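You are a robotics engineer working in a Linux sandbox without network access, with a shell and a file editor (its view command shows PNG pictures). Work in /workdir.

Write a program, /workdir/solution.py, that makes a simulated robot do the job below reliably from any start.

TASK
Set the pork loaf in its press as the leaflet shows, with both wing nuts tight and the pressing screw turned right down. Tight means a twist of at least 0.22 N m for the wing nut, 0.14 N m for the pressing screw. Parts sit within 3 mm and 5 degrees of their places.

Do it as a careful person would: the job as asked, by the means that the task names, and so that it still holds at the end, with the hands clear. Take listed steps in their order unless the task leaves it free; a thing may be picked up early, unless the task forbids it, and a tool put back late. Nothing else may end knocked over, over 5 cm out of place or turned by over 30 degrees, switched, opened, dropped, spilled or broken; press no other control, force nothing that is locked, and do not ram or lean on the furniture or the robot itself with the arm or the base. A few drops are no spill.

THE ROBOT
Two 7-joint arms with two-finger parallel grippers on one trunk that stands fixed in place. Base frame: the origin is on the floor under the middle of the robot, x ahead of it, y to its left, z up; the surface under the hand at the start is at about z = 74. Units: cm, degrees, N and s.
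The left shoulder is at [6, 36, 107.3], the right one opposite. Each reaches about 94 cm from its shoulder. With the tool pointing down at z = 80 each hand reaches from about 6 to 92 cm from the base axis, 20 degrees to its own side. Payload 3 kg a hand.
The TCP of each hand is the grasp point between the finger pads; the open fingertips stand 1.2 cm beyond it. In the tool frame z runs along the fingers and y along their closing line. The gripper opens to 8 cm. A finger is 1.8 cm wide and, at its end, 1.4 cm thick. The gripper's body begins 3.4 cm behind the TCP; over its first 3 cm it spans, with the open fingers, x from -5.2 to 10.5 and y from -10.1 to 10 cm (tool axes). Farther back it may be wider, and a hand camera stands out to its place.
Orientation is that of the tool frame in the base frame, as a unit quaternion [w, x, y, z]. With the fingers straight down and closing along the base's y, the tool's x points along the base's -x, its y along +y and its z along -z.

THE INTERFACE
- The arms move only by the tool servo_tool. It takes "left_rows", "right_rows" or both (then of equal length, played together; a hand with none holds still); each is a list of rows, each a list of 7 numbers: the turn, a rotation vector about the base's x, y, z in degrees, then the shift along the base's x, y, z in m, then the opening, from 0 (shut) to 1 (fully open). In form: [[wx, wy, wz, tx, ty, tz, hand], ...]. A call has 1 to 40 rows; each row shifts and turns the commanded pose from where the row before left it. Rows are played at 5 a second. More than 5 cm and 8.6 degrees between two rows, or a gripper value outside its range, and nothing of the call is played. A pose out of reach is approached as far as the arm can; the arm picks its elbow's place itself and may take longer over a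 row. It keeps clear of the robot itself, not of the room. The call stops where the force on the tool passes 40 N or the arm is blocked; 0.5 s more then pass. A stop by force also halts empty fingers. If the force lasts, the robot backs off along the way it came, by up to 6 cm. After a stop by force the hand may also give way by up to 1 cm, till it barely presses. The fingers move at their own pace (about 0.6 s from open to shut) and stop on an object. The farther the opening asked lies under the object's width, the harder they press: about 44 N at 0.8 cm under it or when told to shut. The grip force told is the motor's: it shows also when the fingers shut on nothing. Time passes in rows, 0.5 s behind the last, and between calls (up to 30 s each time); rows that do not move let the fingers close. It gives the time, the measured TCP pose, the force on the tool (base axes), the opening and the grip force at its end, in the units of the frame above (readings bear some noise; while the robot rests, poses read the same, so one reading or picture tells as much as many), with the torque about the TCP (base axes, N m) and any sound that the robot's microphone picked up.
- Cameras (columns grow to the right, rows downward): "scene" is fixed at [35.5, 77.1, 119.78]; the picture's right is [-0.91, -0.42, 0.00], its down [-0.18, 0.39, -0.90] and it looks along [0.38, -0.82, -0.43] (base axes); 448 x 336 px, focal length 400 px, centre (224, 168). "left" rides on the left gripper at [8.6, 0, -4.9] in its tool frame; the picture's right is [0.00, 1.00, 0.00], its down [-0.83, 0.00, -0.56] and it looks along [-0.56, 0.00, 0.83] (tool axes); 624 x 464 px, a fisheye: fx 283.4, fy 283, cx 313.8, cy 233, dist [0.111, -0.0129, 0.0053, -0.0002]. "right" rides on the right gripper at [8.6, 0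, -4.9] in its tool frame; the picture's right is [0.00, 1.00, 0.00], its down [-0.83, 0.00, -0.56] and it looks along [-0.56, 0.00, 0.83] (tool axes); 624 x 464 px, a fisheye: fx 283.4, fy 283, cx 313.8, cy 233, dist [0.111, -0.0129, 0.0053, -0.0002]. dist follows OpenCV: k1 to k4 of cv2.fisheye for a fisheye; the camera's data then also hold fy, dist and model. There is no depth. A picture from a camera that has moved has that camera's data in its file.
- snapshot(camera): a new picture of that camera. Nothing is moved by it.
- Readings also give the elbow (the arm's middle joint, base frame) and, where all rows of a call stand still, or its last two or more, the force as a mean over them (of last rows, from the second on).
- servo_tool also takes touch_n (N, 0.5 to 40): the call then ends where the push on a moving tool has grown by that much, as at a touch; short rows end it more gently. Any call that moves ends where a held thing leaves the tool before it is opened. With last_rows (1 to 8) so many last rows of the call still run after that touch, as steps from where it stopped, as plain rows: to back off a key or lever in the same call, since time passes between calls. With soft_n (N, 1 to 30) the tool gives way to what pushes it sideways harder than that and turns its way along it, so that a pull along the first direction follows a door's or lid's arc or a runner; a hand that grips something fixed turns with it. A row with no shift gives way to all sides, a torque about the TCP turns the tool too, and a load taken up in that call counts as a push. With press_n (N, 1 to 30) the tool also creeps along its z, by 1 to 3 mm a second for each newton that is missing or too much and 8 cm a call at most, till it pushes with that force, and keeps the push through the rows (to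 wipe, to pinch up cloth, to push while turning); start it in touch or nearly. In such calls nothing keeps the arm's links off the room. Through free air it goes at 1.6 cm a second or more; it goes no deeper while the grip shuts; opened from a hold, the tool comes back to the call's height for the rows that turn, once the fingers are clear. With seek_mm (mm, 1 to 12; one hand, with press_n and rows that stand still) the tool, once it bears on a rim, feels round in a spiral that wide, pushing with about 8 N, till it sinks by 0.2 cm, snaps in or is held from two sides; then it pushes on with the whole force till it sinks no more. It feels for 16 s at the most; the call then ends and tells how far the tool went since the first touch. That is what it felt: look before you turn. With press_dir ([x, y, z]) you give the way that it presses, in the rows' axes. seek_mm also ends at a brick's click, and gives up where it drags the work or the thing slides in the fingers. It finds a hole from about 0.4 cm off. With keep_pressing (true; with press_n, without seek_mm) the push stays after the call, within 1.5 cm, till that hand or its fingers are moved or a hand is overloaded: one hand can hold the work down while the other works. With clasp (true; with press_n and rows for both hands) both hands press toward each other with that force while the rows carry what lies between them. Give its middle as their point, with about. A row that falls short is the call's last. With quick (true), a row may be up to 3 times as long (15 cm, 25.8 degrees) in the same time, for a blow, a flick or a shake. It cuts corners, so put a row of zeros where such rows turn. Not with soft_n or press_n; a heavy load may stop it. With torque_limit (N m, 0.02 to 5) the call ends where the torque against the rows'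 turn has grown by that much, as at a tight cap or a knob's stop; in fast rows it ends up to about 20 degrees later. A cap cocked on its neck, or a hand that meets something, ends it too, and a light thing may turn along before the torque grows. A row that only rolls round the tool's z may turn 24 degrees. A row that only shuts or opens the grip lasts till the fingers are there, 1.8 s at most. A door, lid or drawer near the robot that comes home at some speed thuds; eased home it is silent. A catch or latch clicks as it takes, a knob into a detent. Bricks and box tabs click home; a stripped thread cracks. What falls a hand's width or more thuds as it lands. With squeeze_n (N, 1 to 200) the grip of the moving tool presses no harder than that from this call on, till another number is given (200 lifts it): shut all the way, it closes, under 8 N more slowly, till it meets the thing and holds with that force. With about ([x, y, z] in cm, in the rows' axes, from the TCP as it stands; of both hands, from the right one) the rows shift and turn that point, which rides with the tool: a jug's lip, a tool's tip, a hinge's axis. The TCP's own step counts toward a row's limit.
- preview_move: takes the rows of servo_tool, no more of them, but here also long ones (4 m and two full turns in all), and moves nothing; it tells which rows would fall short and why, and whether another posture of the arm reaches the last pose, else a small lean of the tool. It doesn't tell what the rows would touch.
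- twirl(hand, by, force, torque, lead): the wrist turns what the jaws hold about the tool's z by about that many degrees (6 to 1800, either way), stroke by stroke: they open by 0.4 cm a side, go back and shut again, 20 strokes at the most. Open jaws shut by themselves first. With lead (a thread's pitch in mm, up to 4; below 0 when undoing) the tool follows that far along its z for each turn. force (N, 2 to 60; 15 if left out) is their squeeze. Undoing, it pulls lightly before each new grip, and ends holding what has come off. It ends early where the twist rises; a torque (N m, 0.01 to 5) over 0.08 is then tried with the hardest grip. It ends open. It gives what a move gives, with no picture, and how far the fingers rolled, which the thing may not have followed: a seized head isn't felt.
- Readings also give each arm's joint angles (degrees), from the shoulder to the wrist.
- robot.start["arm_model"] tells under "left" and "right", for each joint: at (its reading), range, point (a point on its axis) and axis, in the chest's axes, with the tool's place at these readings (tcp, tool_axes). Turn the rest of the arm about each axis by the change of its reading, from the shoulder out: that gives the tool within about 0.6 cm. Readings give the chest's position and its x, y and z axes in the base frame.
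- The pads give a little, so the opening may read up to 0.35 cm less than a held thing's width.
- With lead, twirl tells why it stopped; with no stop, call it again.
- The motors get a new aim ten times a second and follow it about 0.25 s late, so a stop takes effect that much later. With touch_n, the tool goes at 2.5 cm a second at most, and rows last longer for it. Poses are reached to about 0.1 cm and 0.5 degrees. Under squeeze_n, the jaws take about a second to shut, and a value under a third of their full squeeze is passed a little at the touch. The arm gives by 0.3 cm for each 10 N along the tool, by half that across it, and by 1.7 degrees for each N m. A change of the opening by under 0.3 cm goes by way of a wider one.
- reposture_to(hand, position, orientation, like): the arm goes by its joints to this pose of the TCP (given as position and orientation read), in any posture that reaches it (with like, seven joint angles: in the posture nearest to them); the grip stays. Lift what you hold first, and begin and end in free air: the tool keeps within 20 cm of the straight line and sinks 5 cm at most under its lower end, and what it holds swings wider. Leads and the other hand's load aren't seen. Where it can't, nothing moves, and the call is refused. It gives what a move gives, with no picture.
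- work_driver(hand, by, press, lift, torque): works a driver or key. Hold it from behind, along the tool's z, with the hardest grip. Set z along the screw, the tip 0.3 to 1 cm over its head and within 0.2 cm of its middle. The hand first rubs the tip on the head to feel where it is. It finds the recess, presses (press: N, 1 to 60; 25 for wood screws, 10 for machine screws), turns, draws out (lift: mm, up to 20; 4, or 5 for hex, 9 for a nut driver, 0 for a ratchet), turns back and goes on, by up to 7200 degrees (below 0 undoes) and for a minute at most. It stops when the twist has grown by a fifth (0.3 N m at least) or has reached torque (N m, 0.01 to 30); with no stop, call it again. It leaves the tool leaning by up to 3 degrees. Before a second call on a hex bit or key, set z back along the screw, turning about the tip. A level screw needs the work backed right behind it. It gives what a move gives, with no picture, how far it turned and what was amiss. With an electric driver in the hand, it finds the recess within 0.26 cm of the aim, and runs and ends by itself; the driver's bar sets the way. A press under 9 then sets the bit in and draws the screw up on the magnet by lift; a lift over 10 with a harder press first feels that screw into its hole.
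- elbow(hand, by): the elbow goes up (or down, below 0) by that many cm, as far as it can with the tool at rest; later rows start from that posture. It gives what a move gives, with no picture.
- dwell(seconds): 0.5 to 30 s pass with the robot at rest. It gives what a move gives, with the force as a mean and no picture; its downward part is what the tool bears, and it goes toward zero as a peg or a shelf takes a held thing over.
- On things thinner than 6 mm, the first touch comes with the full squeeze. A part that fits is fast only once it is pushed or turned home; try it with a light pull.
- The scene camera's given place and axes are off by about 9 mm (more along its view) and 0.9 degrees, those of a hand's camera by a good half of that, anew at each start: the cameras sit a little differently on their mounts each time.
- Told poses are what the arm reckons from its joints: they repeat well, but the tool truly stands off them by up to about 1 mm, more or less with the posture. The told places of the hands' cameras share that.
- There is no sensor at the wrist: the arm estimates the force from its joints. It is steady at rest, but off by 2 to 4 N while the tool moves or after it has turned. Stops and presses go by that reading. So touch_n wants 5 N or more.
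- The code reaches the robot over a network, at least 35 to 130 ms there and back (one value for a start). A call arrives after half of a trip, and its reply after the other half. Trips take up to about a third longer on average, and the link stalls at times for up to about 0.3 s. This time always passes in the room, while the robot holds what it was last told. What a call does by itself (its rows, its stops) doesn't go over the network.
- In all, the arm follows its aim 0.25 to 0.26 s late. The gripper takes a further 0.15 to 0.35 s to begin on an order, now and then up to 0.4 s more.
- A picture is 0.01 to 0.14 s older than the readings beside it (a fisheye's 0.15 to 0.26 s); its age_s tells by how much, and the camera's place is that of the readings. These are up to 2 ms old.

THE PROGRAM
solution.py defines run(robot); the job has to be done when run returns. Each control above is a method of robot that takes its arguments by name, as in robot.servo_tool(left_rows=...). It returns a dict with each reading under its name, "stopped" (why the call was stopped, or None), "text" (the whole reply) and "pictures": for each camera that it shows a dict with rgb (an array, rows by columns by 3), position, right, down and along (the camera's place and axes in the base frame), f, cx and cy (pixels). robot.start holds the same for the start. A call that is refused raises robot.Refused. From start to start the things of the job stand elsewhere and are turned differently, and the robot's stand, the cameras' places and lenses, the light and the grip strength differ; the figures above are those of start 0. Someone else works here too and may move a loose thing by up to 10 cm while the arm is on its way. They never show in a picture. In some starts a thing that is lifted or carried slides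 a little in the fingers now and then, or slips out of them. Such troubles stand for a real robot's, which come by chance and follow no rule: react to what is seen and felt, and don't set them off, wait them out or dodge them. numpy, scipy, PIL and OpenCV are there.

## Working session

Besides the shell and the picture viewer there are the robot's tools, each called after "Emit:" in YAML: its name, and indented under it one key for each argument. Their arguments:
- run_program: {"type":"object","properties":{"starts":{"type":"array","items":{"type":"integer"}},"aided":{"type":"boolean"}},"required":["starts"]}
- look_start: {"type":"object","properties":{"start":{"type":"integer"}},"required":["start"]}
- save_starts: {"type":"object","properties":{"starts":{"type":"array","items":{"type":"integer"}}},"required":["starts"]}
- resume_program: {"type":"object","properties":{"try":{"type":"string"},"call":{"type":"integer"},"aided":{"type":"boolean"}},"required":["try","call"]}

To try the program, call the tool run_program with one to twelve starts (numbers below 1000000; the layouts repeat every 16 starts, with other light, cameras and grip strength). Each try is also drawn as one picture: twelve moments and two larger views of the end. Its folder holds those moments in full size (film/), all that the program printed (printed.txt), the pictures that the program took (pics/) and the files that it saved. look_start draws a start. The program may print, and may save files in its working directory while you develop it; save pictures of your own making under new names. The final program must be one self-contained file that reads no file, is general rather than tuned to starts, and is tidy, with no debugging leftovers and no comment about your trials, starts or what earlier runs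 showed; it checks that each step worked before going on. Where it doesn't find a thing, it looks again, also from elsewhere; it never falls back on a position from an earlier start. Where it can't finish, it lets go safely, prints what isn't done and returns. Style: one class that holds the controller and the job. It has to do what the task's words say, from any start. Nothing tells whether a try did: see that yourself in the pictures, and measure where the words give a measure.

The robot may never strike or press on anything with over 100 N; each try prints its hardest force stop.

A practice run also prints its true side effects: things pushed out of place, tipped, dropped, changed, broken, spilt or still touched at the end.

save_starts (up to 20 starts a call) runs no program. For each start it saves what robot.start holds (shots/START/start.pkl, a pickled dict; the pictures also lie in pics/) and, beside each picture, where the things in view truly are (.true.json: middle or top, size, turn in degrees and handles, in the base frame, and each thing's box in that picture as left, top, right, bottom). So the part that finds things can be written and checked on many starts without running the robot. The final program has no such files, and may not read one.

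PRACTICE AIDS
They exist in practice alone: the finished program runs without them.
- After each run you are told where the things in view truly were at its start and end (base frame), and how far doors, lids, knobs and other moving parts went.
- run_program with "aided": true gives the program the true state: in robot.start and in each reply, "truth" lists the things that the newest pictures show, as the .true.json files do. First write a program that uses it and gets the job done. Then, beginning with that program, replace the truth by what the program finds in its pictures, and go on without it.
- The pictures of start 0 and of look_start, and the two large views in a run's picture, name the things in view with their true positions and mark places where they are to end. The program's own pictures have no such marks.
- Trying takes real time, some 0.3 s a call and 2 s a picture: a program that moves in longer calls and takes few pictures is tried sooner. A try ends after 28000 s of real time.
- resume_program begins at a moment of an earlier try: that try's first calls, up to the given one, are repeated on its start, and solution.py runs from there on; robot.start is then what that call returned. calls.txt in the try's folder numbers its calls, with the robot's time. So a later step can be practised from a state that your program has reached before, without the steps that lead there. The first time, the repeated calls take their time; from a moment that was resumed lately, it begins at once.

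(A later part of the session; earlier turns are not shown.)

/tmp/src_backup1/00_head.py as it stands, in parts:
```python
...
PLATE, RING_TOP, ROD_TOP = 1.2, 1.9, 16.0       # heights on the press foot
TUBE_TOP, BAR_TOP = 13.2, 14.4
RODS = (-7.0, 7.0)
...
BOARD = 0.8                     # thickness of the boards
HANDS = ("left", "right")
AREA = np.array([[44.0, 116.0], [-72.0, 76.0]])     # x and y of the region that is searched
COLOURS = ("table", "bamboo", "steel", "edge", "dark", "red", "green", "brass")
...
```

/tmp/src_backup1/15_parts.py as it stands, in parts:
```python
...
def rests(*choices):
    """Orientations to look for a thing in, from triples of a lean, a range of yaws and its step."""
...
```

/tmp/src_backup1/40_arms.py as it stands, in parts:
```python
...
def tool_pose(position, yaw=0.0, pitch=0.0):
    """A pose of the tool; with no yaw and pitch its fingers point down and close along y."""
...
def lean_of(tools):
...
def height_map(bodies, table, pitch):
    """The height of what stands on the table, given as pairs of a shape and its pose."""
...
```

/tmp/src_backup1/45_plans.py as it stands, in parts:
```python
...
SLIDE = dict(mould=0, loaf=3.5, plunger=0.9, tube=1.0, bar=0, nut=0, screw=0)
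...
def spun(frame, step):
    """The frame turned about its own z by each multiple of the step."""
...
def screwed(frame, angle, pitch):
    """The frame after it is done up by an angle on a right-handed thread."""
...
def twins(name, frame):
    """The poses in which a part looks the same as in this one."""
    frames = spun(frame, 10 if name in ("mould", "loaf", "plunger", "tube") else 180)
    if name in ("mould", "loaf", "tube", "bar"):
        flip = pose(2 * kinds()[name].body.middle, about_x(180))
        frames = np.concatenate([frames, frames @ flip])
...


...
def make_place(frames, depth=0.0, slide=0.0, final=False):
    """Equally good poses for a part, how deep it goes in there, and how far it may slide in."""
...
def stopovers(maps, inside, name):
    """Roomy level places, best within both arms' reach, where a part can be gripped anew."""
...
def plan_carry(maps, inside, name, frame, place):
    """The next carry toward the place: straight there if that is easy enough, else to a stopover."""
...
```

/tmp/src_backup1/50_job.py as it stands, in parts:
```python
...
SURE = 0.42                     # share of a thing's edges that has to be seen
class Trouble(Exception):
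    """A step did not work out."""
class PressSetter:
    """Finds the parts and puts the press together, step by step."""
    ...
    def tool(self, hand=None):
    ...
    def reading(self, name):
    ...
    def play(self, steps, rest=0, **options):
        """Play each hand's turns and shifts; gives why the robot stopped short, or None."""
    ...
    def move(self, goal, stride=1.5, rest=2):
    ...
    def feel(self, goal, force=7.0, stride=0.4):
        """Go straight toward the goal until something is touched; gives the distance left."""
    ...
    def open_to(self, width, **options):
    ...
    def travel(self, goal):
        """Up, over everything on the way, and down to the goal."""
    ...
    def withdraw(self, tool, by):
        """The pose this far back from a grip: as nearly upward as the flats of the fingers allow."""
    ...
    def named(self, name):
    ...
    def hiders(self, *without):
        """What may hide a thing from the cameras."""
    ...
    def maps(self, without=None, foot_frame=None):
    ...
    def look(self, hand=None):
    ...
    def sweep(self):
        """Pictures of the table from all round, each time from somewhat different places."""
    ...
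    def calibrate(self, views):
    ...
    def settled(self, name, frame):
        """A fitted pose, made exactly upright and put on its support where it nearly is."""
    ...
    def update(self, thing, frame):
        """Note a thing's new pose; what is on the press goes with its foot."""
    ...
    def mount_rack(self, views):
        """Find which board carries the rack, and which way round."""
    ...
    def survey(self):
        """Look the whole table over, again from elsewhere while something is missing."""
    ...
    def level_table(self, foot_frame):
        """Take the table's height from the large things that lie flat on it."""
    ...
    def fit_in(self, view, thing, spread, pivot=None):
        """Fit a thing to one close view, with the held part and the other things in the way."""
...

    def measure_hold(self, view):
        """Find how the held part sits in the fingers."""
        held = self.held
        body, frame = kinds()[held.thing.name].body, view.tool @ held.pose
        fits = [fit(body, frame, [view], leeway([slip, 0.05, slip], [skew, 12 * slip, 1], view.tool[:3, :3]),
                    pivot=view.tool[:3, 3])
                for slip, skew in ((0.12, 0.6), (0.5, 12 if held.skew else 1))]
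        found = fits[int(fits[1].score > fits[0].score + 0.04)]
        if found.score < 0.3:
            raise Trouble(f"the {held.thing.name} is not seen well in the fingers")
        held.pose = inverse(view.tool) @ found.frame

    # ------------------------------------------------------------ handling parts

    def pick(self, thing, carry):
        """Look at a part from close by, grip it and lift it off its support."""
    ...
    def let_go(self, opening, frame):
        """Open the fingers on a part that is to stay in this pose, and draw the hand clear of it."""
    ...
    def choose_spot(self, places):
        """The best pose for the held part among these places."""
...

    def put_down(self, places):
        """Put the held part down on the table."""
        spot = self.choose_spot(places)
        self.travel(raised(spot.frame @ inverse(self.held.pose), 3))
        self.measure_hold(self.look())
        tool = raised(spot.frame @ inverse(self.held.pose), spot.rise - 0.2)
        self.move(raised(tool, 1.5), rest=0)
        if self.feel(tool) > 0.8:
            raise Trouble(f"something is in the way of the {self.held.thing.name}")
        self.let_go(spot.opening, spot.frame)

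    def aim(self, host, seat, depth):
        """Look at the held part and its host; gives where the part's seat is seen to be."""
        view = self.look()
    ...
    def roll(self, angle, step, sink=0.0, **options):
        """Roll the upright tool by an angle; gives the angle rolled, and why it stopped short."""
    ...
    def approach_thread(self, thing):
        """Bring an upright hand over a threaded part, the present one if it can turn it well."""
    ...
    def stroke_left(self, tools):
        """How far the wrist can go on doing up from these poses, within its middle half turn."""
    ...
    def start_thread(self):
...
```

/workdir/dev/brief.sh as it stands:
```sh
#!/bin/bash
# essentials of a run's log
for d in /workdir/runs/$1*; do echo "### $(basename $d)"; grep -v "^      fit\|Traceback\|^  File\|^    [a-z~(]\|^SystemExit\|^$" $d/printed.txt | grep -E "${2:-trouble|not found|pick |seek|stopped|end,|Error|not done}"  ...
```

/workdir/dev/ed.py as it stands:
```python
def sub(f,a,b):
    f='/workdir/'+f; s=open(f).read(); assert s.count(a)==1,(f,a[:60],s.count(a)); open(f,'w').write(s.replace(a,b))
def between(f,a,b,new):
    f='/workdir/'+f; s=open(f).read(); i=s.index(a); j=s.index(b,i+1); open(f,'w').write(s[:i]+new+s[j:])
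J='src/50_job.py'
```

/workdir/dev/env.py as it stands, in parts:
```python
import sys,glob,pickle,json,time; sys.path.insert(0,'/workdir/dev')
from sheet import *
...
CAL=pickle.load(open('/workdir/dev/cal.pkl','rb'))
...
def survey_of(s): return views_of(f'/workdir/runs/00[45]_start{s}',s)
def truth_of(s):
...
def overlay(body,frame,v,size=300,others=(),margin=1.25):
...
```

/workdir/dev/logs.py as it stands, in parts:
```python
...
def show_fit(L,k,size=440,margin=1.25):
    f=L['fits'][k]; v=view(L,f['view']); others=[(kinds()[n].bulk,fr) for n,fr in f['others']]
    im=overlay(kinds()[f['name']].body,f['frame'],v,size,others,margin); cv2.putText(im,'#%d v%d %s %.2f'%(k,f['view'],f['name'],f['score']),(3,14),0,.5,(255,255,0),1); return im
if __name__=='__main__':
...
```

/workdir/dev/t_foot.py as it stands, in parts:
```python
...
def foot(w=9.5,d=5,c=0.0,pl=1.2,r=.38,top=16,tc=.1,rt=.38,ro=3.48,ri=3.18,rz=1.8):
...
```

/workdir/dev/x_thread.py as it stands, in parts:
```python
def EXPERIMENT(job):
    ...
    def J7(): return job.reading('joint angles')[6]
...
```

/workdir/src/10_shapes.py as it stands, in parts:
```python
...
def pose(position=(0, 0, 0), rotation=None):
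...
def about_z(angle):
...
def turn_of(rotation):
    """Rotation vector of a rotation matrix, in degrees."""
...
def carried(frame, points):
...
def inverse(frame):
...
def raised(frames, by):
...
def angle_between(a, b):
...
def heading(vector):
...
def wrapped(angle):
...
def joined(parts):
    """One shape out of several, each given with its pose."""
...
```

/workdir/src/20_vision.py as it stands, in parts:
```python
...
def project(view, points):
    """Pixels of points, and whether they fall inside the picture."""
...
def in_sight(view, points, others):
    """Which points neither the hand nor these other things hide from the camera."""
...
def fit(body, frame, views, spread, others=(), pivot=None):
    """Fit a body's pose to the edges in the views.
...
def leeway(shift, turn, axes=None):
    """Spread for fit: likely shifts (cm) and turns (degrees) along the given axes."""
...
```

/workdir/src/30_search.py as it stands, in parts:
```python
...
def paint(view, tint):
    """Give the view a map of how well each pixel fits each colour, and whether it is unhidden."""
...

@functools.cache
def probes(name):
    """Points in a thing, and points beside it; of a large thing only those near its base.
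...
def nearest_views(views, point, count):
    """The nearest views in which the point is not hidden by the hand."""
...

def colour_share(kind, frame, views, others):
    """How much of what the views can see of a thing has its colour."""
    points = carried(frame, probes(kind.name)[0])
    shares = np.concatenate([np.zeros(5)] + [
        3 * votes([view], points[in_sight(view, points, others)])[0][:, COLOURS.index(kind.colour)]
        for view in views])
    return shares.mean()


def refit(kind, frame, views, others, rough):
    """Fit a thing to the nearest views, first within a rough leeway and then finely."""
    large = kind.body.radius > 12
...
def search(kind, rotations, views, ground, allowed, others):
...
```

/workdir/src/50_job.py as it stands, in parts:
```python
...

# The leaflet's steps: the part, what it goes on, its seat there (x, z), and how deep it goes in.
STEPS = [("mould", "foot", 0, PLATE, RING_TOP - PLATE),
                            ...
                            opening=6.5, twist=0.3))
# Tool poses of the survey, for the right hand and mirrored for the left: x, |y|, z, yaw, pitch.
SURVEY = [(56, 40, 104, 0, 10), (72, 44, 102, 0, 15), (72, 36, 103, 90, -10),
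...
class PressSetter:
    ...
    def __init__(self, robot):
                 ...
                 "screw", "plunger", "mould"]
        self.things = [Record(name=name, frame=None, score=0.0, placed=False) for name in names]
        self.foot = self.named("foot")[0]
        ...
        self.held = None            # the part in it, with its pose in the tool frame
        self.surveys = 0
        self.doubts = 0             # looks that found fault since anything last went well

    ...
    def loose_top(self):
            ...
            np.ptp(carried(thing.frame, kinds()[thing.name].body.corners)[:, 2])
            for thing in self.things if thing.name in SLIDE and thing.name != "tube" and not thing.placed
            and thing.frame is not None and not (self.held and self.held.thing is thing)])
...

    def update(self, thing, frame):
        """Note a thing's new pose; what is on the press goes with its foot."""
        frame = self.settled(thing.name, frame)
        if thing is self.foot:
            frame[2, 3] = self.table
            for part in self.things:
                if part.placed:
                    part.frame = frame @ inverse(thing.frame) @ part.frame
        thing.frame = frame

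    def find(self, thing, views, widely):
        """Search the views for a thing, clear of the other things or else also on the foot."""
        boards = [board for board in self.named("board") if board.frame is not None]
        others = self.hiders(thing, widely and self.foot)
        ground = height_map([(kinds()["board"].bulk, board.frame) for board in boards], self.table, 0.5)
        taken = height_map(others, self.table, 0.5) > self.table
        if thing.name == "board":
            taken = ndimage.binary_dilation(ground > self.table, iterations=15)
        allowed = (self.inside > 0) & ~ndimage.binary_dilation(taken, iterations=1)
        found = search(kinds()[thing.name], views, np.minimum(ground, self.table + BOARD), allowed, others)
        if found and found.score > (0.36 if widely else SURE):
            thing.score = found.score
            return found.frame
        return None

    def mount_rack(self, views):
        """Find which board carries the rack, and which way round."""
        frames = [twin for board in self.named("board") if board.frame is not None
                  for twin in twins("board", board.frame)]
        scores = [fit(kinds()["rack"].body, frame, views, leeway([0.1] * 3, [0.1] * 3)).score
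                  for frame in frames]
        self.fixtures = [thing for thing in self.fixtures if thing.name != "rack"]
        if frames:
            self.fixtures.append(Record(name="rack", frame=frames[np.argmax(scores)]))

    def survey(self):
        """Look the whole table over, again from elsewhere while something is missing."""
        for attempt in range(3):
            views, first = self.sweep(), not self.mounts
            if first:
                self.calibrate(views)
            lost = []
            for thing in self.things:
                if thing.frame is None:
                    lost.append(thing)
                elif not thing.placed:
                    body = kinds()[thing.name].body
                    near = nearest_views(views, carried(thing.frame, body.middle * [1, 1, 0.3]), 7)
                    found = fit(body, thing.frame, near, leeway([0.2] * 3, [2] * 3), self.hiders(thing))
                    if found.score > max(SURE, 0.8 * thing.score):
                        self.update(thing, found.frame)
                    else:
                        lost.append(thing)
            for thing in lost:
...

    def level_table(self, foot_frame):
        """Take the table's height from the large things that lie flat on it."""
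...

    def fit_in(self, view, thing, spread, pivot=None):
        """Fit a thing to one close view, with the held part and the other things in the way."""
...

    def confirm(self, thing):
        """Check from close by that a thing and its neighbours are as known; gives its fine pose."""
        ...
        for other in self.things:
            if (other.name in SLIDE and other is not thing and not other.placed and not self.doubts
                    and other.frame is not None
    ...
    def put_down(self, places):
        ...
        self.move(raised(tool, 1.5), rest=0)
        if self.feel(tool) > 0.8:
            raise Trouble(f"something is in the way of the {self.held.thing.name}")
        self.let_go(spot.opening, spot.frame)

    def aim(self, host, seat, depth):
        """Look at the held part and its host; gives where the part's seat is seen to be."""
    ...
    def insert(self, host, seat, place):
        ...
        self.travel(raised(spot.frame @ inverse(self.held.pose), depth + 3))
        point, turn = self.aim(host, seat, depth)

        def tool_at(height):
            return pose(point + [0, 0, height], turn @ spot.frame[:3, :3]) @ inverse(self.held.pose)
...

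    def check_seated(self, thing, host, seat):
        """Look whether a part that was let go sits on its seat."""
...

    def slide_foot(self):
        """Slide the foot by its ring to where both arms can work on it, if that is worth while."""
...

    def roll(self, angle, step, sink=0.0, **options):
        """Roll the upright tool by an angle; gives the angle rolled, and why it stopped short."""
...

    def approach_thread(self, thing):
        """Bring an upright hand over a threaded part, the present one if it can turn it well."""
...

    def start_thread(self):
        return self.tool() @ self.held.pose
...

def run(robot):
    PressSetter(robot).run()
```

```bash
cd /workdir && python3 - <<'P'
import sys; sys.path.insert(0,'dev')
from ed import *
S='src/30_search.py'
between(S,"def colour_share(","def refit(",'''def colour_share(kind, frame, views, others):
    """How much of what the views can see of a thing has its colour."""
    points, shares = carried(frame, probes(kind.name)[0]), [np.zeros(5)]
    for view in views:
        pixels, inside = project(view, points)
        columns, rows = (pixels[inside & in_sight(view, points, others)] + 0.5).astype(int).T
        shares.append(view.paint[rows, columns, COLOURS.index(kind.colour)] / 255)
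    return np.concatenate(shares).mean()


''')
sub('src/15_parts.py','''@functools.cache
def kinds():''','''def tumbled(name):
    """Orientations of a part that may have come to lean on anything."""
    leans = range(20, 91 if name in TWO_ENDED else 171, 20)
    ways = rests(*[(lean, 360, round(22 / np.sin(np.radians(lean)))) for lean in leans])
    return [way @ about_z(turn) for way in ways for turn in range(0, 1 if name in ROUND else 180, 30)]


@functools.cache
def kinds():''')
sub('src/00_head.py','''HANDS = ("left", "right")''','''ROUND = ("mould", "loaf", "plunger", "tube")
TWO_ENDED = ("mould", "loaf", "tube", "bar")
HANDS = ("left", "right")''')
sub('src/45_plans.py','''10 if name in ("mould", "loaf", "plunger", "tube") else 180''','''10 if name in ROUND else 180''')
sub('src/45_plans.py','''if name in ("mould", "loaf", "tube", "bar"):''','''if name in TWO_ENDED:''')

# ---- job
between(J,"# The leaflet's steps","# Tool poses of the survey",'''# The leaflet's steps: the part, what it goes on, where on that it comes to rest when it is put
# on, and how deep it goes in for that.
STEPS = [Record(name=name, host=host, seat=np.array([x, 0, z]), depth=mouth - z)
         for name, host, x, z, mouth in [
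             ("mould", "foot", 0, PLATE, RING_TOP),
             ("loaf", "mould", 0, 0, 9.0),
             ("plunger", "mould", 0, 7.8, 9.0),
             *[("tube", "foot", x, PLATE, ROD_TOP) for x in RODS],
             ("bar", "foot", 0, TUBE_TOP, ROD_TOP),
             *[("nut", "foot", x, BAR_TOP + 0.75, ROD_TOP) for x in RODS],
             ("screw", "foot", 0, BAR_TOP - 1.5, BAR_TOP)]]
# Threaded parts: the pitch, their height on the foot when right down, the tool's pose on them for
# turning, the width gripped and the opening that clears them, and the twist to be read (N m).
THREADS = dict(
    nut=Record(pitch=0.125, home=BAR_TOP, hold=tool_pose((0, 0, 1.75)), width=1.7, opening=5.6,
               twist=0.47),
    screw=Record(pitch=0.15, home=BAR_TOP - 2.4, hold=tool_pose((0, 0, 5.9)), width=1.4,
                 opening=6.6, twist=0.4))
''')
sub(J,"frame=None, score=0.0, placed=False) for name in names]","frame=None, score=0.0, misses=0, step=None)\n                       for name in names]")
sub(J,"        self.surveys = 0\n","        self.step = None            # the step that is being done\n        self.surveys = 0\n")
sub(J,"""thing.name != "tube" and not thing.placed""","""thing.name != "tube" and not thing.step""")
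between(J,"    def update(self, thing, frame):","    def mount_rack",'''    def update(self, thing, frame):
        """Note a thing's new pose; what is on the press goes with its foot."""
        frame = self.settled(thing.name, frame)
        if thing is self.foot and thing.frame is not None:
            frame = max(spun(frame, 180), key=lambda twin: twin[:3, 0] @ thing.frame[:3, 0])
            frame[2, 3] = self.table
            for part in self.mounted():
                part.frame = frame @ inverse(thing.frame) @ part.frame
        thing.frame = frame

    def mounted(self):
        """The parts that are on the press."""
        return [thing for thing in self.things if thing.step]

    def model(self, thing):
        """The shape to fit for a thing, and what may hide it; the foot has its tubes and bar on."""
        own = [part for part in self.mounted() if thing is self.foot and part.name in ("tube", "bar")]
        body = joined([(kinds()[part.name].body, inverse(thing.frame) @ part.frame)
                       for part in [thing, *own]])
        return body, self.hiders(thing, self.held and self.held.thing, *own)

    def recheck(self, thing, views):
        """Fit a thing anew where it was; tells whether it is still there."""
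        body, others = self.model(thing)
        near = nearest_views(views, carried(thing.frame, body.middle * [1, 1, 0.3]), 7)
        found = fit(body, thing.frame, near, leeway([0.2] * 3, [2] * 3), others)
        there = found.score > max(SURE, 0.75 * thing.score)
        if there:
            self.update(thing, found.frame)
        return there

    def find(self, thing, views):
        """Search the views for a thing; one that was lost may also lean or lie on the press."""
        kind, tumbling = kinds()[thing.name], self.surveys > 1 and thing.name in SLIDE
        floors = [board for board in self.named("board") if board.frame is not None]
        others = self.hiders(thing, *self.mounted() * (thing is self.foot))
        ground = height_map([(kinds()["board"].bulk, board.frame) for board in floors], self.table, 0.5)
        taken = height_map(others, self.table, 0.5)
        ground = np.minimum(ground, self.table + BOARD)
        if tumbling:
            ground = np.where(taken < self.table + RING_TOP + 0.1, np.maximum(ground, taken), ground)
            others = self.hiders(thing, self.foot)
        taken = ndimage.binary_dilation(taken > ground)
        if thing.name == "board":
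            taken = ndimage.binary_dilation(ground > self.table, iterations=16)
        rotations = kind.rests + (tumbled(thing.name) if tumbling else [])
        fits = [search(kind, rotations, views, ground, (self.inside > 0) & ~taken, others)]
        if tumbling and self.step and self.step.name == thing.name:
            rises = np.r_[np.arange(0, self.step.depth - 0.5, 1.5), self.step.depth]
            seat = self.seat_of(self.step)
            frames = np.concatenate([raised([frame] * len(rises), rises)
                                     for frame in spun(seat, 30)[:6 if thing.name in THREADS else 1]])
            fits += [refit(kind, frame, views, self.hiders(thing), 0.3) for frame in frames]
        fits = [found for found in fits if found and found.colour > 0.25]
        found = max(fits, key=lambda found: found.score + 0.3 * found.colour, default=None)
        if found and found.score > (SURE if thing.misses < 2 else SURE - 0.06):
            if thing is self.foot and thing.frame is None:
                self.level_table(found.frame)
            thing.score = 0.0 if self.mounted() and thing is self.foot else found.score
            self.update(thing, found.frame)
            return True
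        return False

''')
between(J,"    def survey(self):","    def level_table",'''    def survey(self):
        """Look the whole table over and note where everything is."""
        views = self.sweep()
        if not self.mounts:
            self.calibrate(views)
        lost = [thing for thing in self.things
                if not thing.step and (thing.frame is None or not self.recheck(thing, views))]
        for thing in lost:
            if thing is not self.foot:
                thing.frame = None
        for thing in lost:
            thing.misses = 0 if self.find(thing, views) else thing.misses + 1
        self.mount_rack(views)
        missing = [thing.name for thing in lost if 0 < thing.misses < 3]
        if missing or self.foot.frame is None:
            raise Trouble(f"not found: {', '.join(missing) or 'foot'}")

''')
between(J,"    def fit_in(self","    def confirm",'''    def fit_in(self, view, thing, spread, pivot=None, start=None):
        """Fit a thing to one close view, with the held part and the other things in the way."""
        body, others = self.model(thing)
        if self.held:
            others.append((kinds()[self.held.thing.name].bulk, view.tool @ self.held.pose))
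        return fit(body, thing.frame if start is None else start, [view], spread, others, pivot)

''')
sub(J,"other is not thing and not other.placed and","other is not thing and not other.step and")
sub(J,'''        if self.feel(tool) > 0.8:
            raise Trouble(f"something is in the way''','''        if self.feel(tool) > 0.8:
            self.fixtures.append(Record(name="peg", frame=spot.frame @ pose((0, 0, -1))))
            raise Trouble(f"something is in the way''')
between(J,"    def aim(self","        def tool_at",'''    def seat_of(self, step):
        return self.named(step.host)[0].frame @ pose(step.seat)

    def aim(self, step):
        """Look at the held part and its host; gives where the part's seat is seen to be."""
        view, host, mouth = self.look(), self.named(step.host)[0], step.seat + [0, 0, step.depth]
        self.measure_hold(view)
        found = self.fit_in(view, host, leeway([0.2, 0.2, 0.06], [0.3, 0.3, 0.6]),
                            carried(host.frame, mouth))
        if found.score < 0.3:
            raise Trouble(f"the {host.name} is not seen where it was")
        turn = wrapped(heading(found.frame[:3, 0]) - heading(host.frame[:3, 0]))
        return carried(found.frame, mouth) - [0, 0, step.depth], about_z(turn)

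    def insert(self, step, place):
        """Line the held part up over its seat and lower it in, feeling round where it catches."""
        name, depth = self.held.thing.name, place.depth
        spot = self.choose_spot([place])
        self.travel(raised(spot.frame @ inverse(self.held.pose), depth + 3))
        point, turn = self.aim(step)

''')
s=open('/workdir/'+J).read().replace("self.aim(host, seat, depth)","self.aim(step)"); open('/workdir/'+J,'w').write(s)
between(J,"    def check_seated","    def slide_foot",'''    def sits(self, step, frame, seat):
        """Whether a part in this pose is on the seat of its step."""
        twin = max(twins(step.name, frame), key=lambda twin: np.trace(twin[:3, :3].T @ seat[:3, :3]))
        error, loose = inverse(seat) @ twin, step.name in THREADS
        return (np.linalg.norm(error[:2, 3]) < 0.45 and -0.45 - 0.6 * loose < error[2, 3] < 0.45
                and angle_between(error[:3, 2], [0, 0, 1]) < (10 if loose else 5)
                and (step.name != "bar" or error[0, 0] > 0.998))

    def check_seated(self, thing, step):
        """Look whether a part that was let go sits on its seat."""
        view, host = self.look(), self.named(step.host)[0]
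        found = self.fit_in(view, thing, leeway([0.15, 0.15, 0.15], [1.5, 1.5, 2]))
        under = self.fit_in(view, host, leeway([0.15, 0.15, 0.06], [0.3, 0.3, 0.6]))
        if found.score < 0.25 or not self.sits(step, found.frame, under.frame @ pose(step.seat)):
            raise Trouble(f"the {thing.name} is not seen to sit where it should")
        if host is self.foot:
            self.update(host, under.frame)

    def note_mounted(self, thing, step):
        seat = self.seat_of(step)
        if thing.name in THREADS:
            seat = pose([*seat[:2, 3], thing.frame[2, 3]], about_z(heading(thing.frame[:3, 0])))
        thing.frame, thing.step = seat, step

    def install(self, step):
        """Bring a part to its seat, by way of stopovers where one grip cannot do it."""
        name, seat, self.step = step.name, self.seat_of(step), step
        place = make_place(spun(seat, 180 if name == "bar" else 10), step.depth, SLIDE[name], True)
        for _ in range(4):
            loose = [thing for thing in self.named(name) if not thing.step and thing.frame is not None]
            for thing in loose:
                if self.sits(step, thing.frame, seat):
                    return self.note_mounted(thing, step)
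            plans = [(plan_carry(self.maps(thing), self.inside, name, thing.frame, place), thing)
                     for thing in loose]
            plans = [(carry, thing) for carry, thing in plans if carry]
            if not plans:
                raise Trouble(f"no {name} is seen that a hand can take")
            carry, thing = min(plans, key=lambda plan: (not plan[0].place.final, plan[0].cost))
            self.pick(thing, carry)
            if carry.grip.skew:
                self.measure_hold(self.look())
            if not carry.place.final:
                self.put_down([carry.place])
                continue
            spot = self.insert(step, place)
            self.let_go(spot.opening, spot.frame)
            self.check_seated(thing, step)
            return self.note_mounted(thing, step)
        raise Trouble(f"the {name} could not be brought into a good grip")

''')
between(J,"    def roll(self, angle","    def approach_thread",'''    def roll(self, angle, stride, sink=0.0, **options):
        """Roll the upright tool by an angle; gives the angle rolled, and why it stopped short."""
        start, count = self.tool(), int(abs(angle) / stride) + 1
        steps = np.tile([0, 0, angle / count, 0, 0, -sink / count / 100], (count, 1))
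        stopped = self.play({self.hand: steps}, **options)
        turn = heading(self.tool()[:3, 0]) - heading(start[:3, 0])
        return angle / 2 + wrapped(turn - angle / 2), stopped

''')
between(J,"    def start_thread(self):","def run(robot):",'''    def sight_thread(self, thing):
        """Find from above how a threaded part stands; tells whether it is turned as was thought."""
        view = self.look()
        found = self.fit_in(view, self.foot, leeway([0.2, 0.2, 0.05], [0.2, 0.2, 2]))
        if found.score < 0.3:
            raise Trouble("the press is not seen where it was")
        self.update(self.foot, found.frame)
        fits = [self.fit_in(view, thing, leeway([0.15] * 3, [0.5, 0.5, 8]), start=frame)
                for frame in spun(thing.frame, 30)[:6]]
        found = max(fits, key=lambda found: found.score + 0.03 * (found is fits[0]))
        if found.score < 0.3:
            raise Trouble(f"the {thing.name} is not seen on its thread")
        before, thing.frame = thing.frame, self.settled(thing.name, found.frame)
        return angle_between(before[:3, 0], thing.frame[:3, 0]) < 20

    def height_left(self, thing):
        """How far a threaded part has still to go down."""
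        return thing.frame[2, 3] - self.table - THREADS[thing.name].home

    def stroke(self, thing):
        """Grip a threaded part and do it up by up to half a turn; tells whether it is tight."""
        thread = THREADS[thing.name]
        if not -0.35 < self.open_to(0) - thread.width < 0.9:
            raise Trouble(f"the fingers did not get hold of the {thing.name}")
        start, angle = self.tool(), max(10.0, self.stroke_left(self.tool()))
        angle, stopped = self.roll(-angle, 15 if self.height_left(thing) > 0.2 else 7,
                                   thread.pitch * angle / 360, torque_limit=0.45)
        if angle < -150:
            middle = (start[:2, 3] + self.tool()[:2, 3]) / 2
            thing.frame[:2, 3] += 0.6 * (middle - thing.frame[:2, 3])
        twists = [0.0, self.reading("wrist_torque")[2]]
        while ((stopped or twists[-1] > 0.15) and np.mean(twists[-2:]) < thread.twist
               and len(twists) < 40 and self.stroke_left(self.tool()) > -45):
            angle += self.roll(-1 if twists[-1] > 0.15 else -2.5, 7, rest=2)[0]
            twists.append(self.reading("wrist_torque")[2])
        thing.frame = screwed(thing.frame, -angle, thread.pitch)
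        thing.frame[2, 3] -= min(0, self.height_left(thing))
        self.open_to(thread.opening)
        return np.mean(twists[-2:]) >= thread.twist

    def turn_home(self, step):
        """Turn a threaded part down, half a turn at a time, until it is tight."""
        thing = next(thing for thing in self.things if thing.step is step)
        thread = THREADS[thing.name]
        self.approach_thread(thing)
        if not self.sight_thread(thing):
            self.approach_thread(thing)
        if self.feel(thing.frame @ thread.hold) > 0.3:
            raise Trouble(f"the hand met something on its way down to the {thing.name}")
        for _ in range(20):
            if self.stroke(thing):
                break
            thing.frame = thing.frame @ pose(rotation=about_z(180))
            self.roll(180, 23)
            self.move(thing.frame @ thread.hold, rest=0)
        else:
            raise Trouble(f"the {thing.name} does not get tight")
        self.move(raised(self.tool(), 4), 1.0)
        self.sight_thread(thing)
        if self.height_left(thing) > 0.28:
            raise Trouble(f"the {thing.name} is tight before it is down")

    # ------------------------------------------------------------ the whole job

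    def clear_hand(self):
        """Put down what the hand still holds, and get the hand clear."""
        if self.held and self.reading("gripper_width") > 0.6:
            self.move(raised(self.tool(), 1))
            self.measure_hold(self.look())
            self.put_down(stopovers(self.maps(self.held.thing), self.inside, self.held.thing.name))
        elif self.hand:
            self.held = None
            self.open_to(max(self.opening[self.hand], self.reading("gripper_width") + 1.2))
            self.move(self.withdraw(self.tool(), 4), 1.0)

    def persist(self, action, *arguments):
        """Do a step; after trouble, clear the hand, look the table over and try again."""
        for attempt in range(7):
            try:
                if attempt or not self.surveys:
                    self.clear_hand()
                    self.survey()
                action(*arguments)
                self.doubts = 0
                return
            except (Trouble, self.robot.Refused) as trouble:
                print("trouble:", trouble)
        raise Trouble("it went wrong too often")

    def give_up(self, jobs):
        """Leave the hands empty and clear, and tell what is not done."""
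        for action in (self.clear_hand, self.clear_hand, self.park):
            try:
                action()
            except (Trouble, self.robot.Refused) as trouble:
                print("trouble:", trouble)
        print("not done:", "; ".join(label for label, *_ in jobs))

    def run(self):
        jobs = [("bring the press foot within reach", self.slide_foot)]
        for step in STEPS:
            jobs.append((f"put the {step.name} in place", self.install, step))
            if step.name in THREADS:
                jobs.append((f"tighten the {step.name}", self.turn_home, step))
        jobs.append(("move the hands clear", self.park))
        for number, (_, *job) in enumerate(jobs):
            try:
                self.persist(*job)
            except Trouble:
                return self.give_up(jobs[number:])
        print("done: the loaf is in the press, and the nuts and the screw are tight")


''')
P
grep -n "placed" src/*.py
```

```text
src/40_arms.py:154:    placed = points @ tools[:, :3, :3].transpose(0, 2, 1).astype(np.float32)
src/40_arms.py:155:    placed += tools[:, None, :3, 3]
src/40_arms.py:156:    return (placed[..., 2] - heights[cells_of(placed, 0.2)]).min(1)
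```

```bash
cd /workdir && python3 - <<'P'
import sys; sys.path.insert(0,'dev')
from ed import *
between(J,"    def find(self, thing, views):","    def mount_rack",'''    def floor_for(self, thing, tumbled_off):
        """Maps of the height that a thing may stand at, and of where there is room for it."""
        def heights(things):
            return height_map([(kinds()[other.name].bulk, other.frame) for other in things
                               if other.frame is not None and other is not thing], self.table, 0.5)

        ground = np.minimum(heights(self.named("board")), self.table + BOARD)
        if thing.name == "board":
            return ground, (self.inside > 0) & ~ndimage.binary_dilation(ground > self.table, iterations=16)
        if tumbled_off:
            ground = np.maximum(ground, np.minimum(heights([self.foot]), self.table + PLATE))
        taken = heights([other for other in self.things if other.name != "board"
                         and not (thing is self.foot and other.step)])
        return ground, (self.inside > 0) & ~ndimage.binary_dilation(taken > ground + 0.8 * tumbled_off)

    def find(self, thing, views):
        """Search the views for a thing; a part that got lost may also lean or be on the press."""
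        kind, astray = kinds()[thing.name], self.surveys > 1 and thing.name in SLIDE
        aside = self.mounted() if thing is self.foot else [self.foot] if astray else []
        fits = [search(kind, kind.rests + (tumbled(thing.name) if astray else []), views,
                       *self.floor_for(thing, astray), self.hiders(thing, *aside))]
        if astray and self.step and self.step.name == thing.name:
            rises = np.r_[np.arange(0, self.step.depth - 0.5, 1.5), self.step.depth]
            fits += [refit(kind, raised(frame, rise), views, self.hiders(thing), 0.3) for rise in rises
                     for frame in spun(self.seat_of(self.step), 30)[:6 if thing.name in THREADS else 1]]
        found = max([found for found in fits if found and found.colour > 0.25],
                    key=lambda found: found.score + 0.3 * found.colour, default=None)
        if not found or found.score < (SURE if thing.misses < 2 else SURE - 0.06):
            return False
        if thing is self.foot and thing.frame is None:
            self.level_table(found.frame)
        thing.score = found.score
        self.update(thing, found.frame)
        return True

''')
sub(J,'''        before, thing.frame = thing.frame, self.settled(thing.name, found.frame)
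''','''        before, thing.frame = thing.frame, self.settled(thing.name, found.frame)
        thing.frame[:2, 3] = (thing.frame + self.seat_of(thing.step))[:2, 3] / 2
''')
between(J,"    def measure_hold(self, view):","    # ------------------------------------------------------------ handling",'''    def measure_hold(self, view):
        """Find how the held part sits in the fingers; tells whether it was seen."""
        held = self.held
        body, frame = kinds()[held.thing.name].body, view.tool @ held.pose
        fits = [fit(body, frame, [view], leeway([slip, 0.05, slip], [skew, 12 * slip, 1], view.tool[:3, :3]),
                    pivot=view.tool[:3, 3])
                for slip, skew in ((0.12, 0.6), (0.5, 12 if held.skew else 1))]
        found = fits[int(fits[1].score > fits[0].score + 0.04)]
        if found.score > 0.3:
            held.pose = inverse(view.tool) @ found.frame
        return found.score > 0.3

''')
between(J,"    def put_down(self, places):","    def seat_of",'''    def put_down(self, places):
        """Put the held part down on the table, with a long feel for it if its pose is in doubt."""
        spot = self.choose_spot(places)
        self.travel(raised(spot.frame @ inverse(self.held.pose), 4))
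        seen = self.measure_hold(self.look())
        tool = raised(spot.frame @ inverse(self.held.pose), spot.rise - 0.2)
        self.move(raised(tool, 1.5 if seen else 4), rest=0)
        if self.feel(tool if seen else raised(tool, -2)) > 0.8 and seen:
            self.fixtures.append(Record(name="peg", frame=pose(spot.frame[:3, 3])))
            raise Trouble(f"something is in the way of the {self.held.thing.name}")
        self.let_go(spot.opening, spot.frame)

''')
sub(J,'''        self.measure_hold(view)
        found = self.fit_in(view, host''','''        if not self.measure_hold(view):
            raise Trouble(f"the {step.name} is not seen well in the fingers")
        found = self.fit_in(view, host''')
P
cat > dev/debug_tail.py <<'P'


# ================================================================ development only
import pickle, time, traceback, base64, zlib, builtins
np.set_printoptions(linewidth=200, suppress=True, precision=2)
LOG = dict(views=[], fits=[], states=[])
RESUME = None
STOP_AT = None
LOUD = False
#@@OPTIONS@@
_fit, _joined = fit, joined
TEXT = []


def print(*a, **k):
    line = ' '.join(map(str, a)); TEXT.append(line)
    if LOUD or line.startswith(('trouble', 'done', 'not done', 'Traceback')):
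        builtins.print(('[%d s%d] ' % (JOB.robot.calls, JOB.stage) if not LOUD else '') + line[-600:])


def joined(parts):
    r = _joined(parts); r.first_part = parts[0][0]; r.parts = [(_name(b), f) for b, f in parts]
    return r


def _name(body):
    return next((n for n, k in kinds().items() if k.body is getattr(body, 'first_part', body)), '?')


def fit(body, frame, views, spread, others=(), pivot=None):
    r = _fit(body, frame, views, spread, others, pivot)
    if len(views) == 1 and hasattr(views[0], 'number') and not JOB.surveying:
        LOG['fits'].append(dict(name=_name(body), parts=getattr(body, 'parts', None), view=views[0].number, start=frame, frame=r.frame, score=r.score, spread=spread, pivot=pivot,
                                others=[(next(n for n, k in kinds().items() if k.bulk is b), f) for b, f in others]))
        print('      fit#%d v%d %s %.2f d%s r%s' % (len(LOG['fits']) - 1, views[0].number, _name(body), r.score, r.frame[:3, 3] - frame[:3, 3], turn_of(r.frame[:3, :3] @ frame[:3, :3].T).round(1)))
    return r


class Counting:
    def __init__(self, robot):
        self.robot, self.calls, self.start, self.Refused = robot, 0, robot.start, robot.Refused

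    def __getattr__(self, name):
        def call(**k):
            self.calls += 1
            return getattr(self.robot, name)(**k)
        return call


class Debug(PressSetter):
    surveying = False

    def say(self, *a):
        print('[%d t%.0f]' % (self.robot.calls, self.state['t']), *a)

    def brief(self):
        h = self.hand
        return '%s p%s F%s Tz%.2f w%.2f' % (h[0], np.array(self.state[h + '_position']), np.array(self.state[h + '_wrist_force']).round(1), self.state[h + '_wrist_torque'][2], self.state[h + '_gripper_width']) if h else ''

    def play(self, steps, rest=0, **options):
        r = super().play(steps, rest, **options)
        sound = {k: v for k, v in self.state.items() if 'sound' in k or 'heard' in k or 'microphone' in k}
        if r or sound or (options and 'torque_limit' not in options):
            self.say('   play', options, self.brief(), (r or '')[:110], sound or '')
        return r

    def open_to(self, width, **o):
        r = super().open_to(width, **o)
        if not width: self.say('   shut', self.brief(), 'G%.0f' % self.reading('grasp_force'))
        return r

    def look(self, hand=None):
        v = super().look(hand)
        v.number = len(LOG['views'])
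        LOG['views'].append(dict(jpg=cv2.imencode('.png', v.rgb)[1], call=self.robot.calls, **{k: getattr(v, k) for k in ('hand', 'tool', 'width', 'told_eye', 'told_axes', 'focal', 'centre', 'bend')}))
        return v

    def survey(self):
        self.surveying, t, n = True, time.process_time(), len(LOG['views'])
        LOG.setdefault('surveys', []).append((n, self.pack()))
        try:
            super().survey()
        finally:
            self.surveying = False
            self.say('survey v%d %.0fs table %.2f' % (n, time.process_time() - t, self.table), ' '.join('%s%s%s' % (x.name[:3], carried(x.frame, kinds()[x.name].body.middle).round(1), 'T%.0f' % angle_between(x.frame[:3, 2], [0, 0, 1]) if x.frame[2, 2] < .9999 else '') for x in self.things + self.fixtures if x.frame is not None and not getattr(x, 'step', 0)))

    def pick(self, thing, carry):
        self.say(' pick', thing.name, carry.hand, 'cost %.1f lean %.0f' % (carry.cost, lean_of(carry.tool)), 'grip', carry.grip.tool[:3, 3], carry.grip.width, 'skew', carry.grip.skew, 'final', carry.place.final)
        super().pick(thing, carry)
        self.say(' picked', self.brief())

    def aim(self, step):
        r = super().aim(step)
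        self.say('   aim', r[0], 'hold', self.held.pose[:3, 3], 'part', (self.tool() @ self.held.pose)[:3, 3] - r[0], 'lean %.1f' % angle_between((self.tool() @ self.held.pose)[:3, 2], [0, 0, 1]))
        return r

    def let_go(self, opening, frame):
        self.say('   letgo', self.held.thing.name, 'part', (self.tool() @ self.held.pose)[:3, 3], 'seat', frame[:3, 3], self.brief())
        super().let_go(opening, frame)

    def roll(self, angle, step, sink=0., **o):
        r = super().roll(angle, step, sink, **o)
        if angle < 0: self.say('   ROLL %.0f %.1f J7 %.0f |' % (angle, r[0], self.reading('joint angles')[6]), self.brief(), 'STOP' if r[1] else '')
        return r

    def turn_home(self, step):
        super().turn_home(step)
        thing = next(t for t in self.things if t.step is step)
        self.say(' tight', thing.name, 'left %.2f' % self.height_left(thing))

    def pack(self):
        keep = {k: v for k, v in vars(self).items() if k not in ('robot', 'state', 'resumed') and not callable(v)}
        return base64.b85encode(zlib.compress(pickle.dumps(keep))).decode()

    def keep(self, label):
        LOG['states'].append((self.stage, self.robot.calls, label, self.pack()))
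        return True

    def persist(self, action, *a):
        label = action.__name__ + (' %s' % a[0].name if a else '')
        self.stage += 1
        if RESUME and self.stage < self.resumed:
            return
        if STOP_AT == self.stage and self.keep(label):
            raise SystemExit
        self.keep(label)
        self.say('== stage', self.stage, label)
        super().persist(action, *a)


def run(robot):
    global JOB
    JOB = job = Debug(Counting(robot))
    job.stage = 0
    if RESUME:
        vars(job).update(pickle.loads(zlib.decompress(base64.b85decode(RESUME[1]))))
        job.resumed, job.stage, job.robot.calls = job.stage, 0, RESUME[0]
        for x in job.things + [job]:
            x.step = x.step and next(s for s in STEPS if s.name == x.step.name and s.seat[0] == x.step.seat[0])
    t = time.process_time()
    try:
        (EXPERIMENT if 'EXPERIMENT' in globals() else Debug.run)(job)
    except BaseException:
        print(traceback.format_exc())
    job.say('end, cpu %.0f' % (time.process_time() - t))
    LOG.update(mounts=job.mounts, tints=job.tints, things=job.things, table=job.table)
    pickle.dump(LOG, open('log.pkl', 'wb'))
    open('log.txt', 'w').write('\n'.join(TEXT) + '\n')
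P
sed -i 's#\$d/printed.txt#$d/log.txt#' dev/brief.sh
python3 - <<'P'
import sys; sys.path.insert(0,'/workdir/dev')
from ed import *
sub('dev/logs.py',"im=overlay(kinds()[f['name']].body,f['frame']","body=joined([(kinds()[n].body,fr) for n,fr in f['parts']]) if f.get('parts') else kinds()[f['name']].body\n    im=overlay(body,f['frame']")
P
cat > dev/t_survey.py <<'P'
"""python t_survey.py SURVEYS starts... : the controller's survey on the recorded sweeps"""
import sys; sys.path.insert(0,'/workdir/dev')
from env import *
exec(compile(open('/workdir/src/50_job.py').read(),'job','exec'))
NAME={'press foot':'foot','steel mould':'mould','wrapped pork loaf':'loaf','press plunger':'plunger','cross bar':'bar','spacer tube':'tube','wing nut':'nut','pressing screw':'screw','bamboo board':'board'}
_search=search; COL={}
def search(kind,*a):
    r=_search(kind,*a); COL.setdefault(kind.name,[]).append(r.colour if r else -1); return r
for s in map(int,sys.argv[2:]):
    V=survey_of(s); t0=time.time(); job=PressSetter(Record(start={})); job.sweep=lambda:V; job.surveys=int(sys.argv[1]); COL.clear()
    mounting_errors=lambda views:dict(left=CAL[s][:6],right=CAL[s][6:12])
    try: job.survey()
    except Trouble as e: print(e)
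    T=truth_of(s); out=[]
    for r in job.things:
        if r.frame is None: out.append('%s NONE c%.2f'%(r.name,COL[r.name].pop(0))); continue
        c=carried(r.frame,kinds()[r.name].body.middle); ts=[t for t in T if NAME.get(t['name'],'leaflet')==r.name]
        tilt=angle_between(r.frame[:3,2],[0,0,1]); txt='%s %.2f c%.2f'%(r.name[:3],r.score,COL[r.name].pop(0))
        if ts:
            t=min(ts,key=lambda t:np.linalg.norm(c-t['centre'])); e=np.linalg.norm((c-t['centre'])[:2 if r.name=='board' else 3]); dt=min(abs(tilt-t['tilt']),abs(180-tilt-t['tilt']))
            dy=wrapped(2*(heading(r.frame[:3,0])-t['yaw']))/2 if r.name in('board','foot','bar','nut','screw') else 0
            txt+=' !e%.1f t%.0f y%.0f'%(e,dt,dy) if e>.25 or dt>3 or abs(dy)>5 else ''
        out.append(txt)
    print(s,'%.0fs'%(time.time()-t0),' '.join(out),flush=True)
P
export OMP_NUM_THREADS=1; (python3 dev/t_survey.py 1 0 1 2 3 4 5 6 7 > /tmp/a.txt 2>&1 &) ; python3 dev/t_survey.py 1 8 9 10 11 12 13 14 15 > /tmp/b.txt 2>&1; sleep 8; cat /tmp/a.txt /tmp/b.txt
```

```text
0 33s boa 0.69 c0.91 boa 0.63 c0.90 lea 0.79 c0.74 foo 0.58 c0.97 bar 0.82 c0.95 !e0.1 t3 y0 loa 0.59 c0.87 tub 0.73 c0.48 tub 0.62 c0.77 nut 0.59 c0.81 nut 0.58 c0.81 scr 0.45 c0.67 !e0.2 t4 y1 plu 0.74 c0.98 mou 0.69 c0.50
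1 32s boa 0.74 c0.91 boa 0.69 c0.86 lea 0.73 c0.85 foo 0.64 c0.98 bar 0.83 c0.99 loa 0.69 c0.88 tub 0.78 c0.82 tub 0.79 c0.63 nut 0.67 c0.93 nut 0.67 c0.79 scr 0.75 c0.71 plu 0.73 c0.93 mou 0.78 c0.60
2 34s boa 0.71 c0.89 boa 0.65 c0.93 lea 0.80 c0.87 foo 0.66 c0.97 bar 0.83 c0.96 loa 0.67 c0.87 tub 0.81 c0.81 tub 0.84 c0.57 nut 0.62 c0.82 nut 0.60 c0.80 scr 0.69 c0.69 plu 0.77 c0.95 mou 0.82 c0.67
3 30s boa 0.70 c0.98 boa 0.65 c0.88 lea 0.68 c0.83 foo 0.63 c0.96 bar 0.87 c0.99 loa 0.65 c0.86 tub 0.78 c0.78 tub 0.80 c0.52 nut 0.64 c0.78 nut 0.60 c0.94 scr 0.68 c0.74 plu 0.72 c0.99 mou 0.73 c0.53
4 30s boa 0.71 c0.99 boa 0.57 c0.86 lea 0.69 c0.81 foo 0.65 c0.99 bar 0.91 c0.99 loa 0.62 c0.62 tub 0.81 c0.43 tub 0.74 c0.65 nut 0.64 c0.89 nut 0.57 c0.90 scr 0.68 c0.68 plu 0.70 c0.99 mou 0.56 c0.48
5 30s boa 0.69 c0.96 boa 0.67 c0.91 lea 0.62 c0.79 foo 0.54 c0.98 bar 0.73 c0.92 loa 0.64 c0.84 tub 0.78 c0.70 tub 0.79 c0.41 nut 0.57 c0.87 nut 0.57 c0.65 scr 0.63 c0.74 plu 0.54 c0.83 mou 0.70 c0.57
6 30s boa 0.73 c1.00 boa 0.65 c0.89 lea 0.68 c0.77 foo 0.63 c0.98 bar 0.87 c0.98 loa 0.67 c0.87 tub 0.84 c0.77 tub 0.85 c0.47 nut 0.67 c0.95 nut 0.64 c0.81 scr 0.63 c0.61 plu 0.69 c0.96 mou 0.79 c0.56
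7 29s boa 0.70 c0.89 !e60.8 t0 y8 boa 0.69 c0.89 lea 0.74 c0.85 foo 0.63 c0.99 bar 0.85 c0.99 loa 0.65 c0.85 tub 0.80 c0.75 tub 0.78 c0.45 nut 0.64 c0.90 nut 0.61 c0.94 scr 0.69 c0.69 plu 0.56 c0.92 mou 0.58 c0.48
8 34s boa 0.68 c0.98 boa 0.66 c0.94 lea 0.67 c0.84 foo 0.64 c0.99 bar 0.82 c0.83 loa 0.67 c0.80 tub 0.79 c0.74 tub 0.80 c0.43 nut 0.62 c0.86 nut 0.60 c0.84 scr 0.62 c0.61 plu 0.77 c0.98 mou 0.73 c0.61
9 34s boa 0.71 c0.91 boa 0.69 c0.94 lea 0.67 c0.80 foo 0.63 c0.97 bar 0.79 c0.98 loa 0.68 c0.87 tub 0.80 c0.79 tub 0.80 c0.57 nut 0.64 c0.97 nut 0.66 c0.88 scr 0.66 c0.72 plu 0.80 c0.99 mou 0.76 c0.54
not found: leaflet
10 35s boa 0.63 c0.93 !e0.3 t0 y0 boa 0.69 c0.90 leaflet NONE c0.87 foo 0.58 c0.98 bar 0.79 c0.94 !e0.3 t2 y-0 loa 0.67 c0.66 tub 0.83 c0.57 tub 0.77 c0.79 nut 0.61 c0.99 !e0.3 t0 y-0 nut 0.58 c0.82 !e0.3 t0 y-1 scr 0.65 c0.71 !e0.3 t0 y0 plu 0.72 c0.96 mou 0.82 c0.71
not found: leaflet
11 34s boa 0.72 c0.92 boa 0.68 c0.87 leaflet NONE c0.80 foo 0.57 c0.98 bar 0.81 c0.85 loa 0.66 c0.80 tub 0.80 c0.74 tub 0.77 c0.45 nut 0.61 c0.80 nut 0.61 c0.86 scr 0.61 c0.79 plu 0.69 c0.87 mou 0.76 c0.55
12 27s boa 0.70 c0.91 boa 0.62 c0.93 lea 0.70 c0.82 foo 0.61 c0.97 bar 0.84 c0.91 loa 0.63 c0.87 tub 0.84 c0.51 tub 0.79 c0.72 nut 0.62 c0.84 nut 0.61 c0.84 scr 0.71 c0.72 plu 0.72 c0.94 mou 0.75 c0.61
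not found: leaflet
13 32s boa 0.70 c0.92 boa 0.65 c0.95 leaflet NONE c0.87 foo 0.65 c0.98 bar 0.88 c0.98 loa 0.68 c0.71 tub 0.79 c0.69 tub 0.83 c0.39 nut 0.66 c0.97 nut 0.66 c0.97 scr 0.65 c0.64 plu 0.79 c0.97 mou 0.64 c0.53
14 30s boa 0.67 c0.93 boa 0.65 c0.92 lea 0.70 c0.86 foo 0.63 c0.92 bar 0.81 c0.90 !e0.0 t4 y0 loa 0.66 c0.88 tub 0.79 c0.77 tub 0.85 c0.49 nut 0.64 c0.87 nut 0.56 c0.98 scr 0.60 c0.57 plu 0.79 c0.95 mou 0.70 c0.53
not found: tube, tube
15 30s boa 0.66 c0.94 boa 0.67 c0.89 lea 0.71 c0.71 foo 0.63 c0.98 bar 0.76 c0.98 loa 0.56 c0.80 tube NONE c0.00 tube NONE c0.00 nut 0.61 c0.82 nut 0.59 c0.90 scr 0.64 c0.79 plu 0.78 c0.99 mou 0.73 c0.55
```

```bash
cd /workdir && cat > /tmp/dbg.py <<'P'
import sys; sys.argv=['x','1']
exec(open('/workdir/dev/t_survey.py').read())
_refit=refit
def refit(kind,frame,*a):
    r=_refit(kind,frame,*a)
    if kind.name==WATCH: print(kind.name,frame[:3,3].round(1),'yaw %.0f'%heading(frame[:3,0]),'lean %.0f'%angle_between(frame[:3,2],[0,0,1]),'->',r.frame[:3,3].round(1),'yaw %.0f'%heading(r.frame[:3,0]),'%.2f c%.2f'%(r.score,r.colour))
    return r
for s,WATCH in ((10,'leaflet'),(13,'leaflet'),(15,'tube')):
    V=survey_of(s); job=PressSetter(Record(start={})); job.sweep=lambda:V; job.surveys=1
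    mounting_errors=lambda views:dict(left=CAL[s][:6],right=CAL[s][6:12])
    if WATCH=='leaflet': job.things=job.things[:4]
    else: job.things=job.things[:7]
    try: job.survey()
    except Trouble as e: print(e)
    print([(t['name'],t['centre'],t['yaw']) for t in truth_of(s) if 'leaf' in t['name'] or 'tube' in t['name']]); print([(t.name,t.frame[:3,3].round(1)) for t in job.things if t.frame is not None])
P
OMP_NUM_THREADS=1 python3 /tmp/dbg.py
```

```text
not found: leaflet
[('spacer tube', [67.1, 20.6, 80.8], -87.0), ('spacer tube', [79.0, 21.3, 80.8], -87.0)]
[('board', array([ 69.7, -29.7,  74. ])), ('board', array([72.4, 31.3, 74. ])), ('foot', array([73.8,  1.1, 74. ]))]
not found: leaflet
[('spacer tube', [64.3, 23.8, 80.8], -84.0), ('spacer tube', [76.2, 25.1, 80.8], -84.0)]
[('board', array([ 70.9, -26. ,  74. ])), ('board', array([69.2, 35. , 74. ])), ('foot', array([76.4,  7.4, 74. ]))]
not found: tube
[('spacer tube', [67.4, 20.7, 80.8], -88.0), ('spacer tube', [79.4, 21.1, 80.8], -88.0)]
[('board', array([ 71. , -25.8,  74. ])), ('board', array([73.1, 31.3, 74. ])), ('leaflet', array([102. ,   3.2,  74. ])), ('foot', array([68.7,  2.3, 74. ])), ('bar', array([ 81.8, -27. ,  75.3])), ('loaf', array([83.7, 28.6, 74.8]))]
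```

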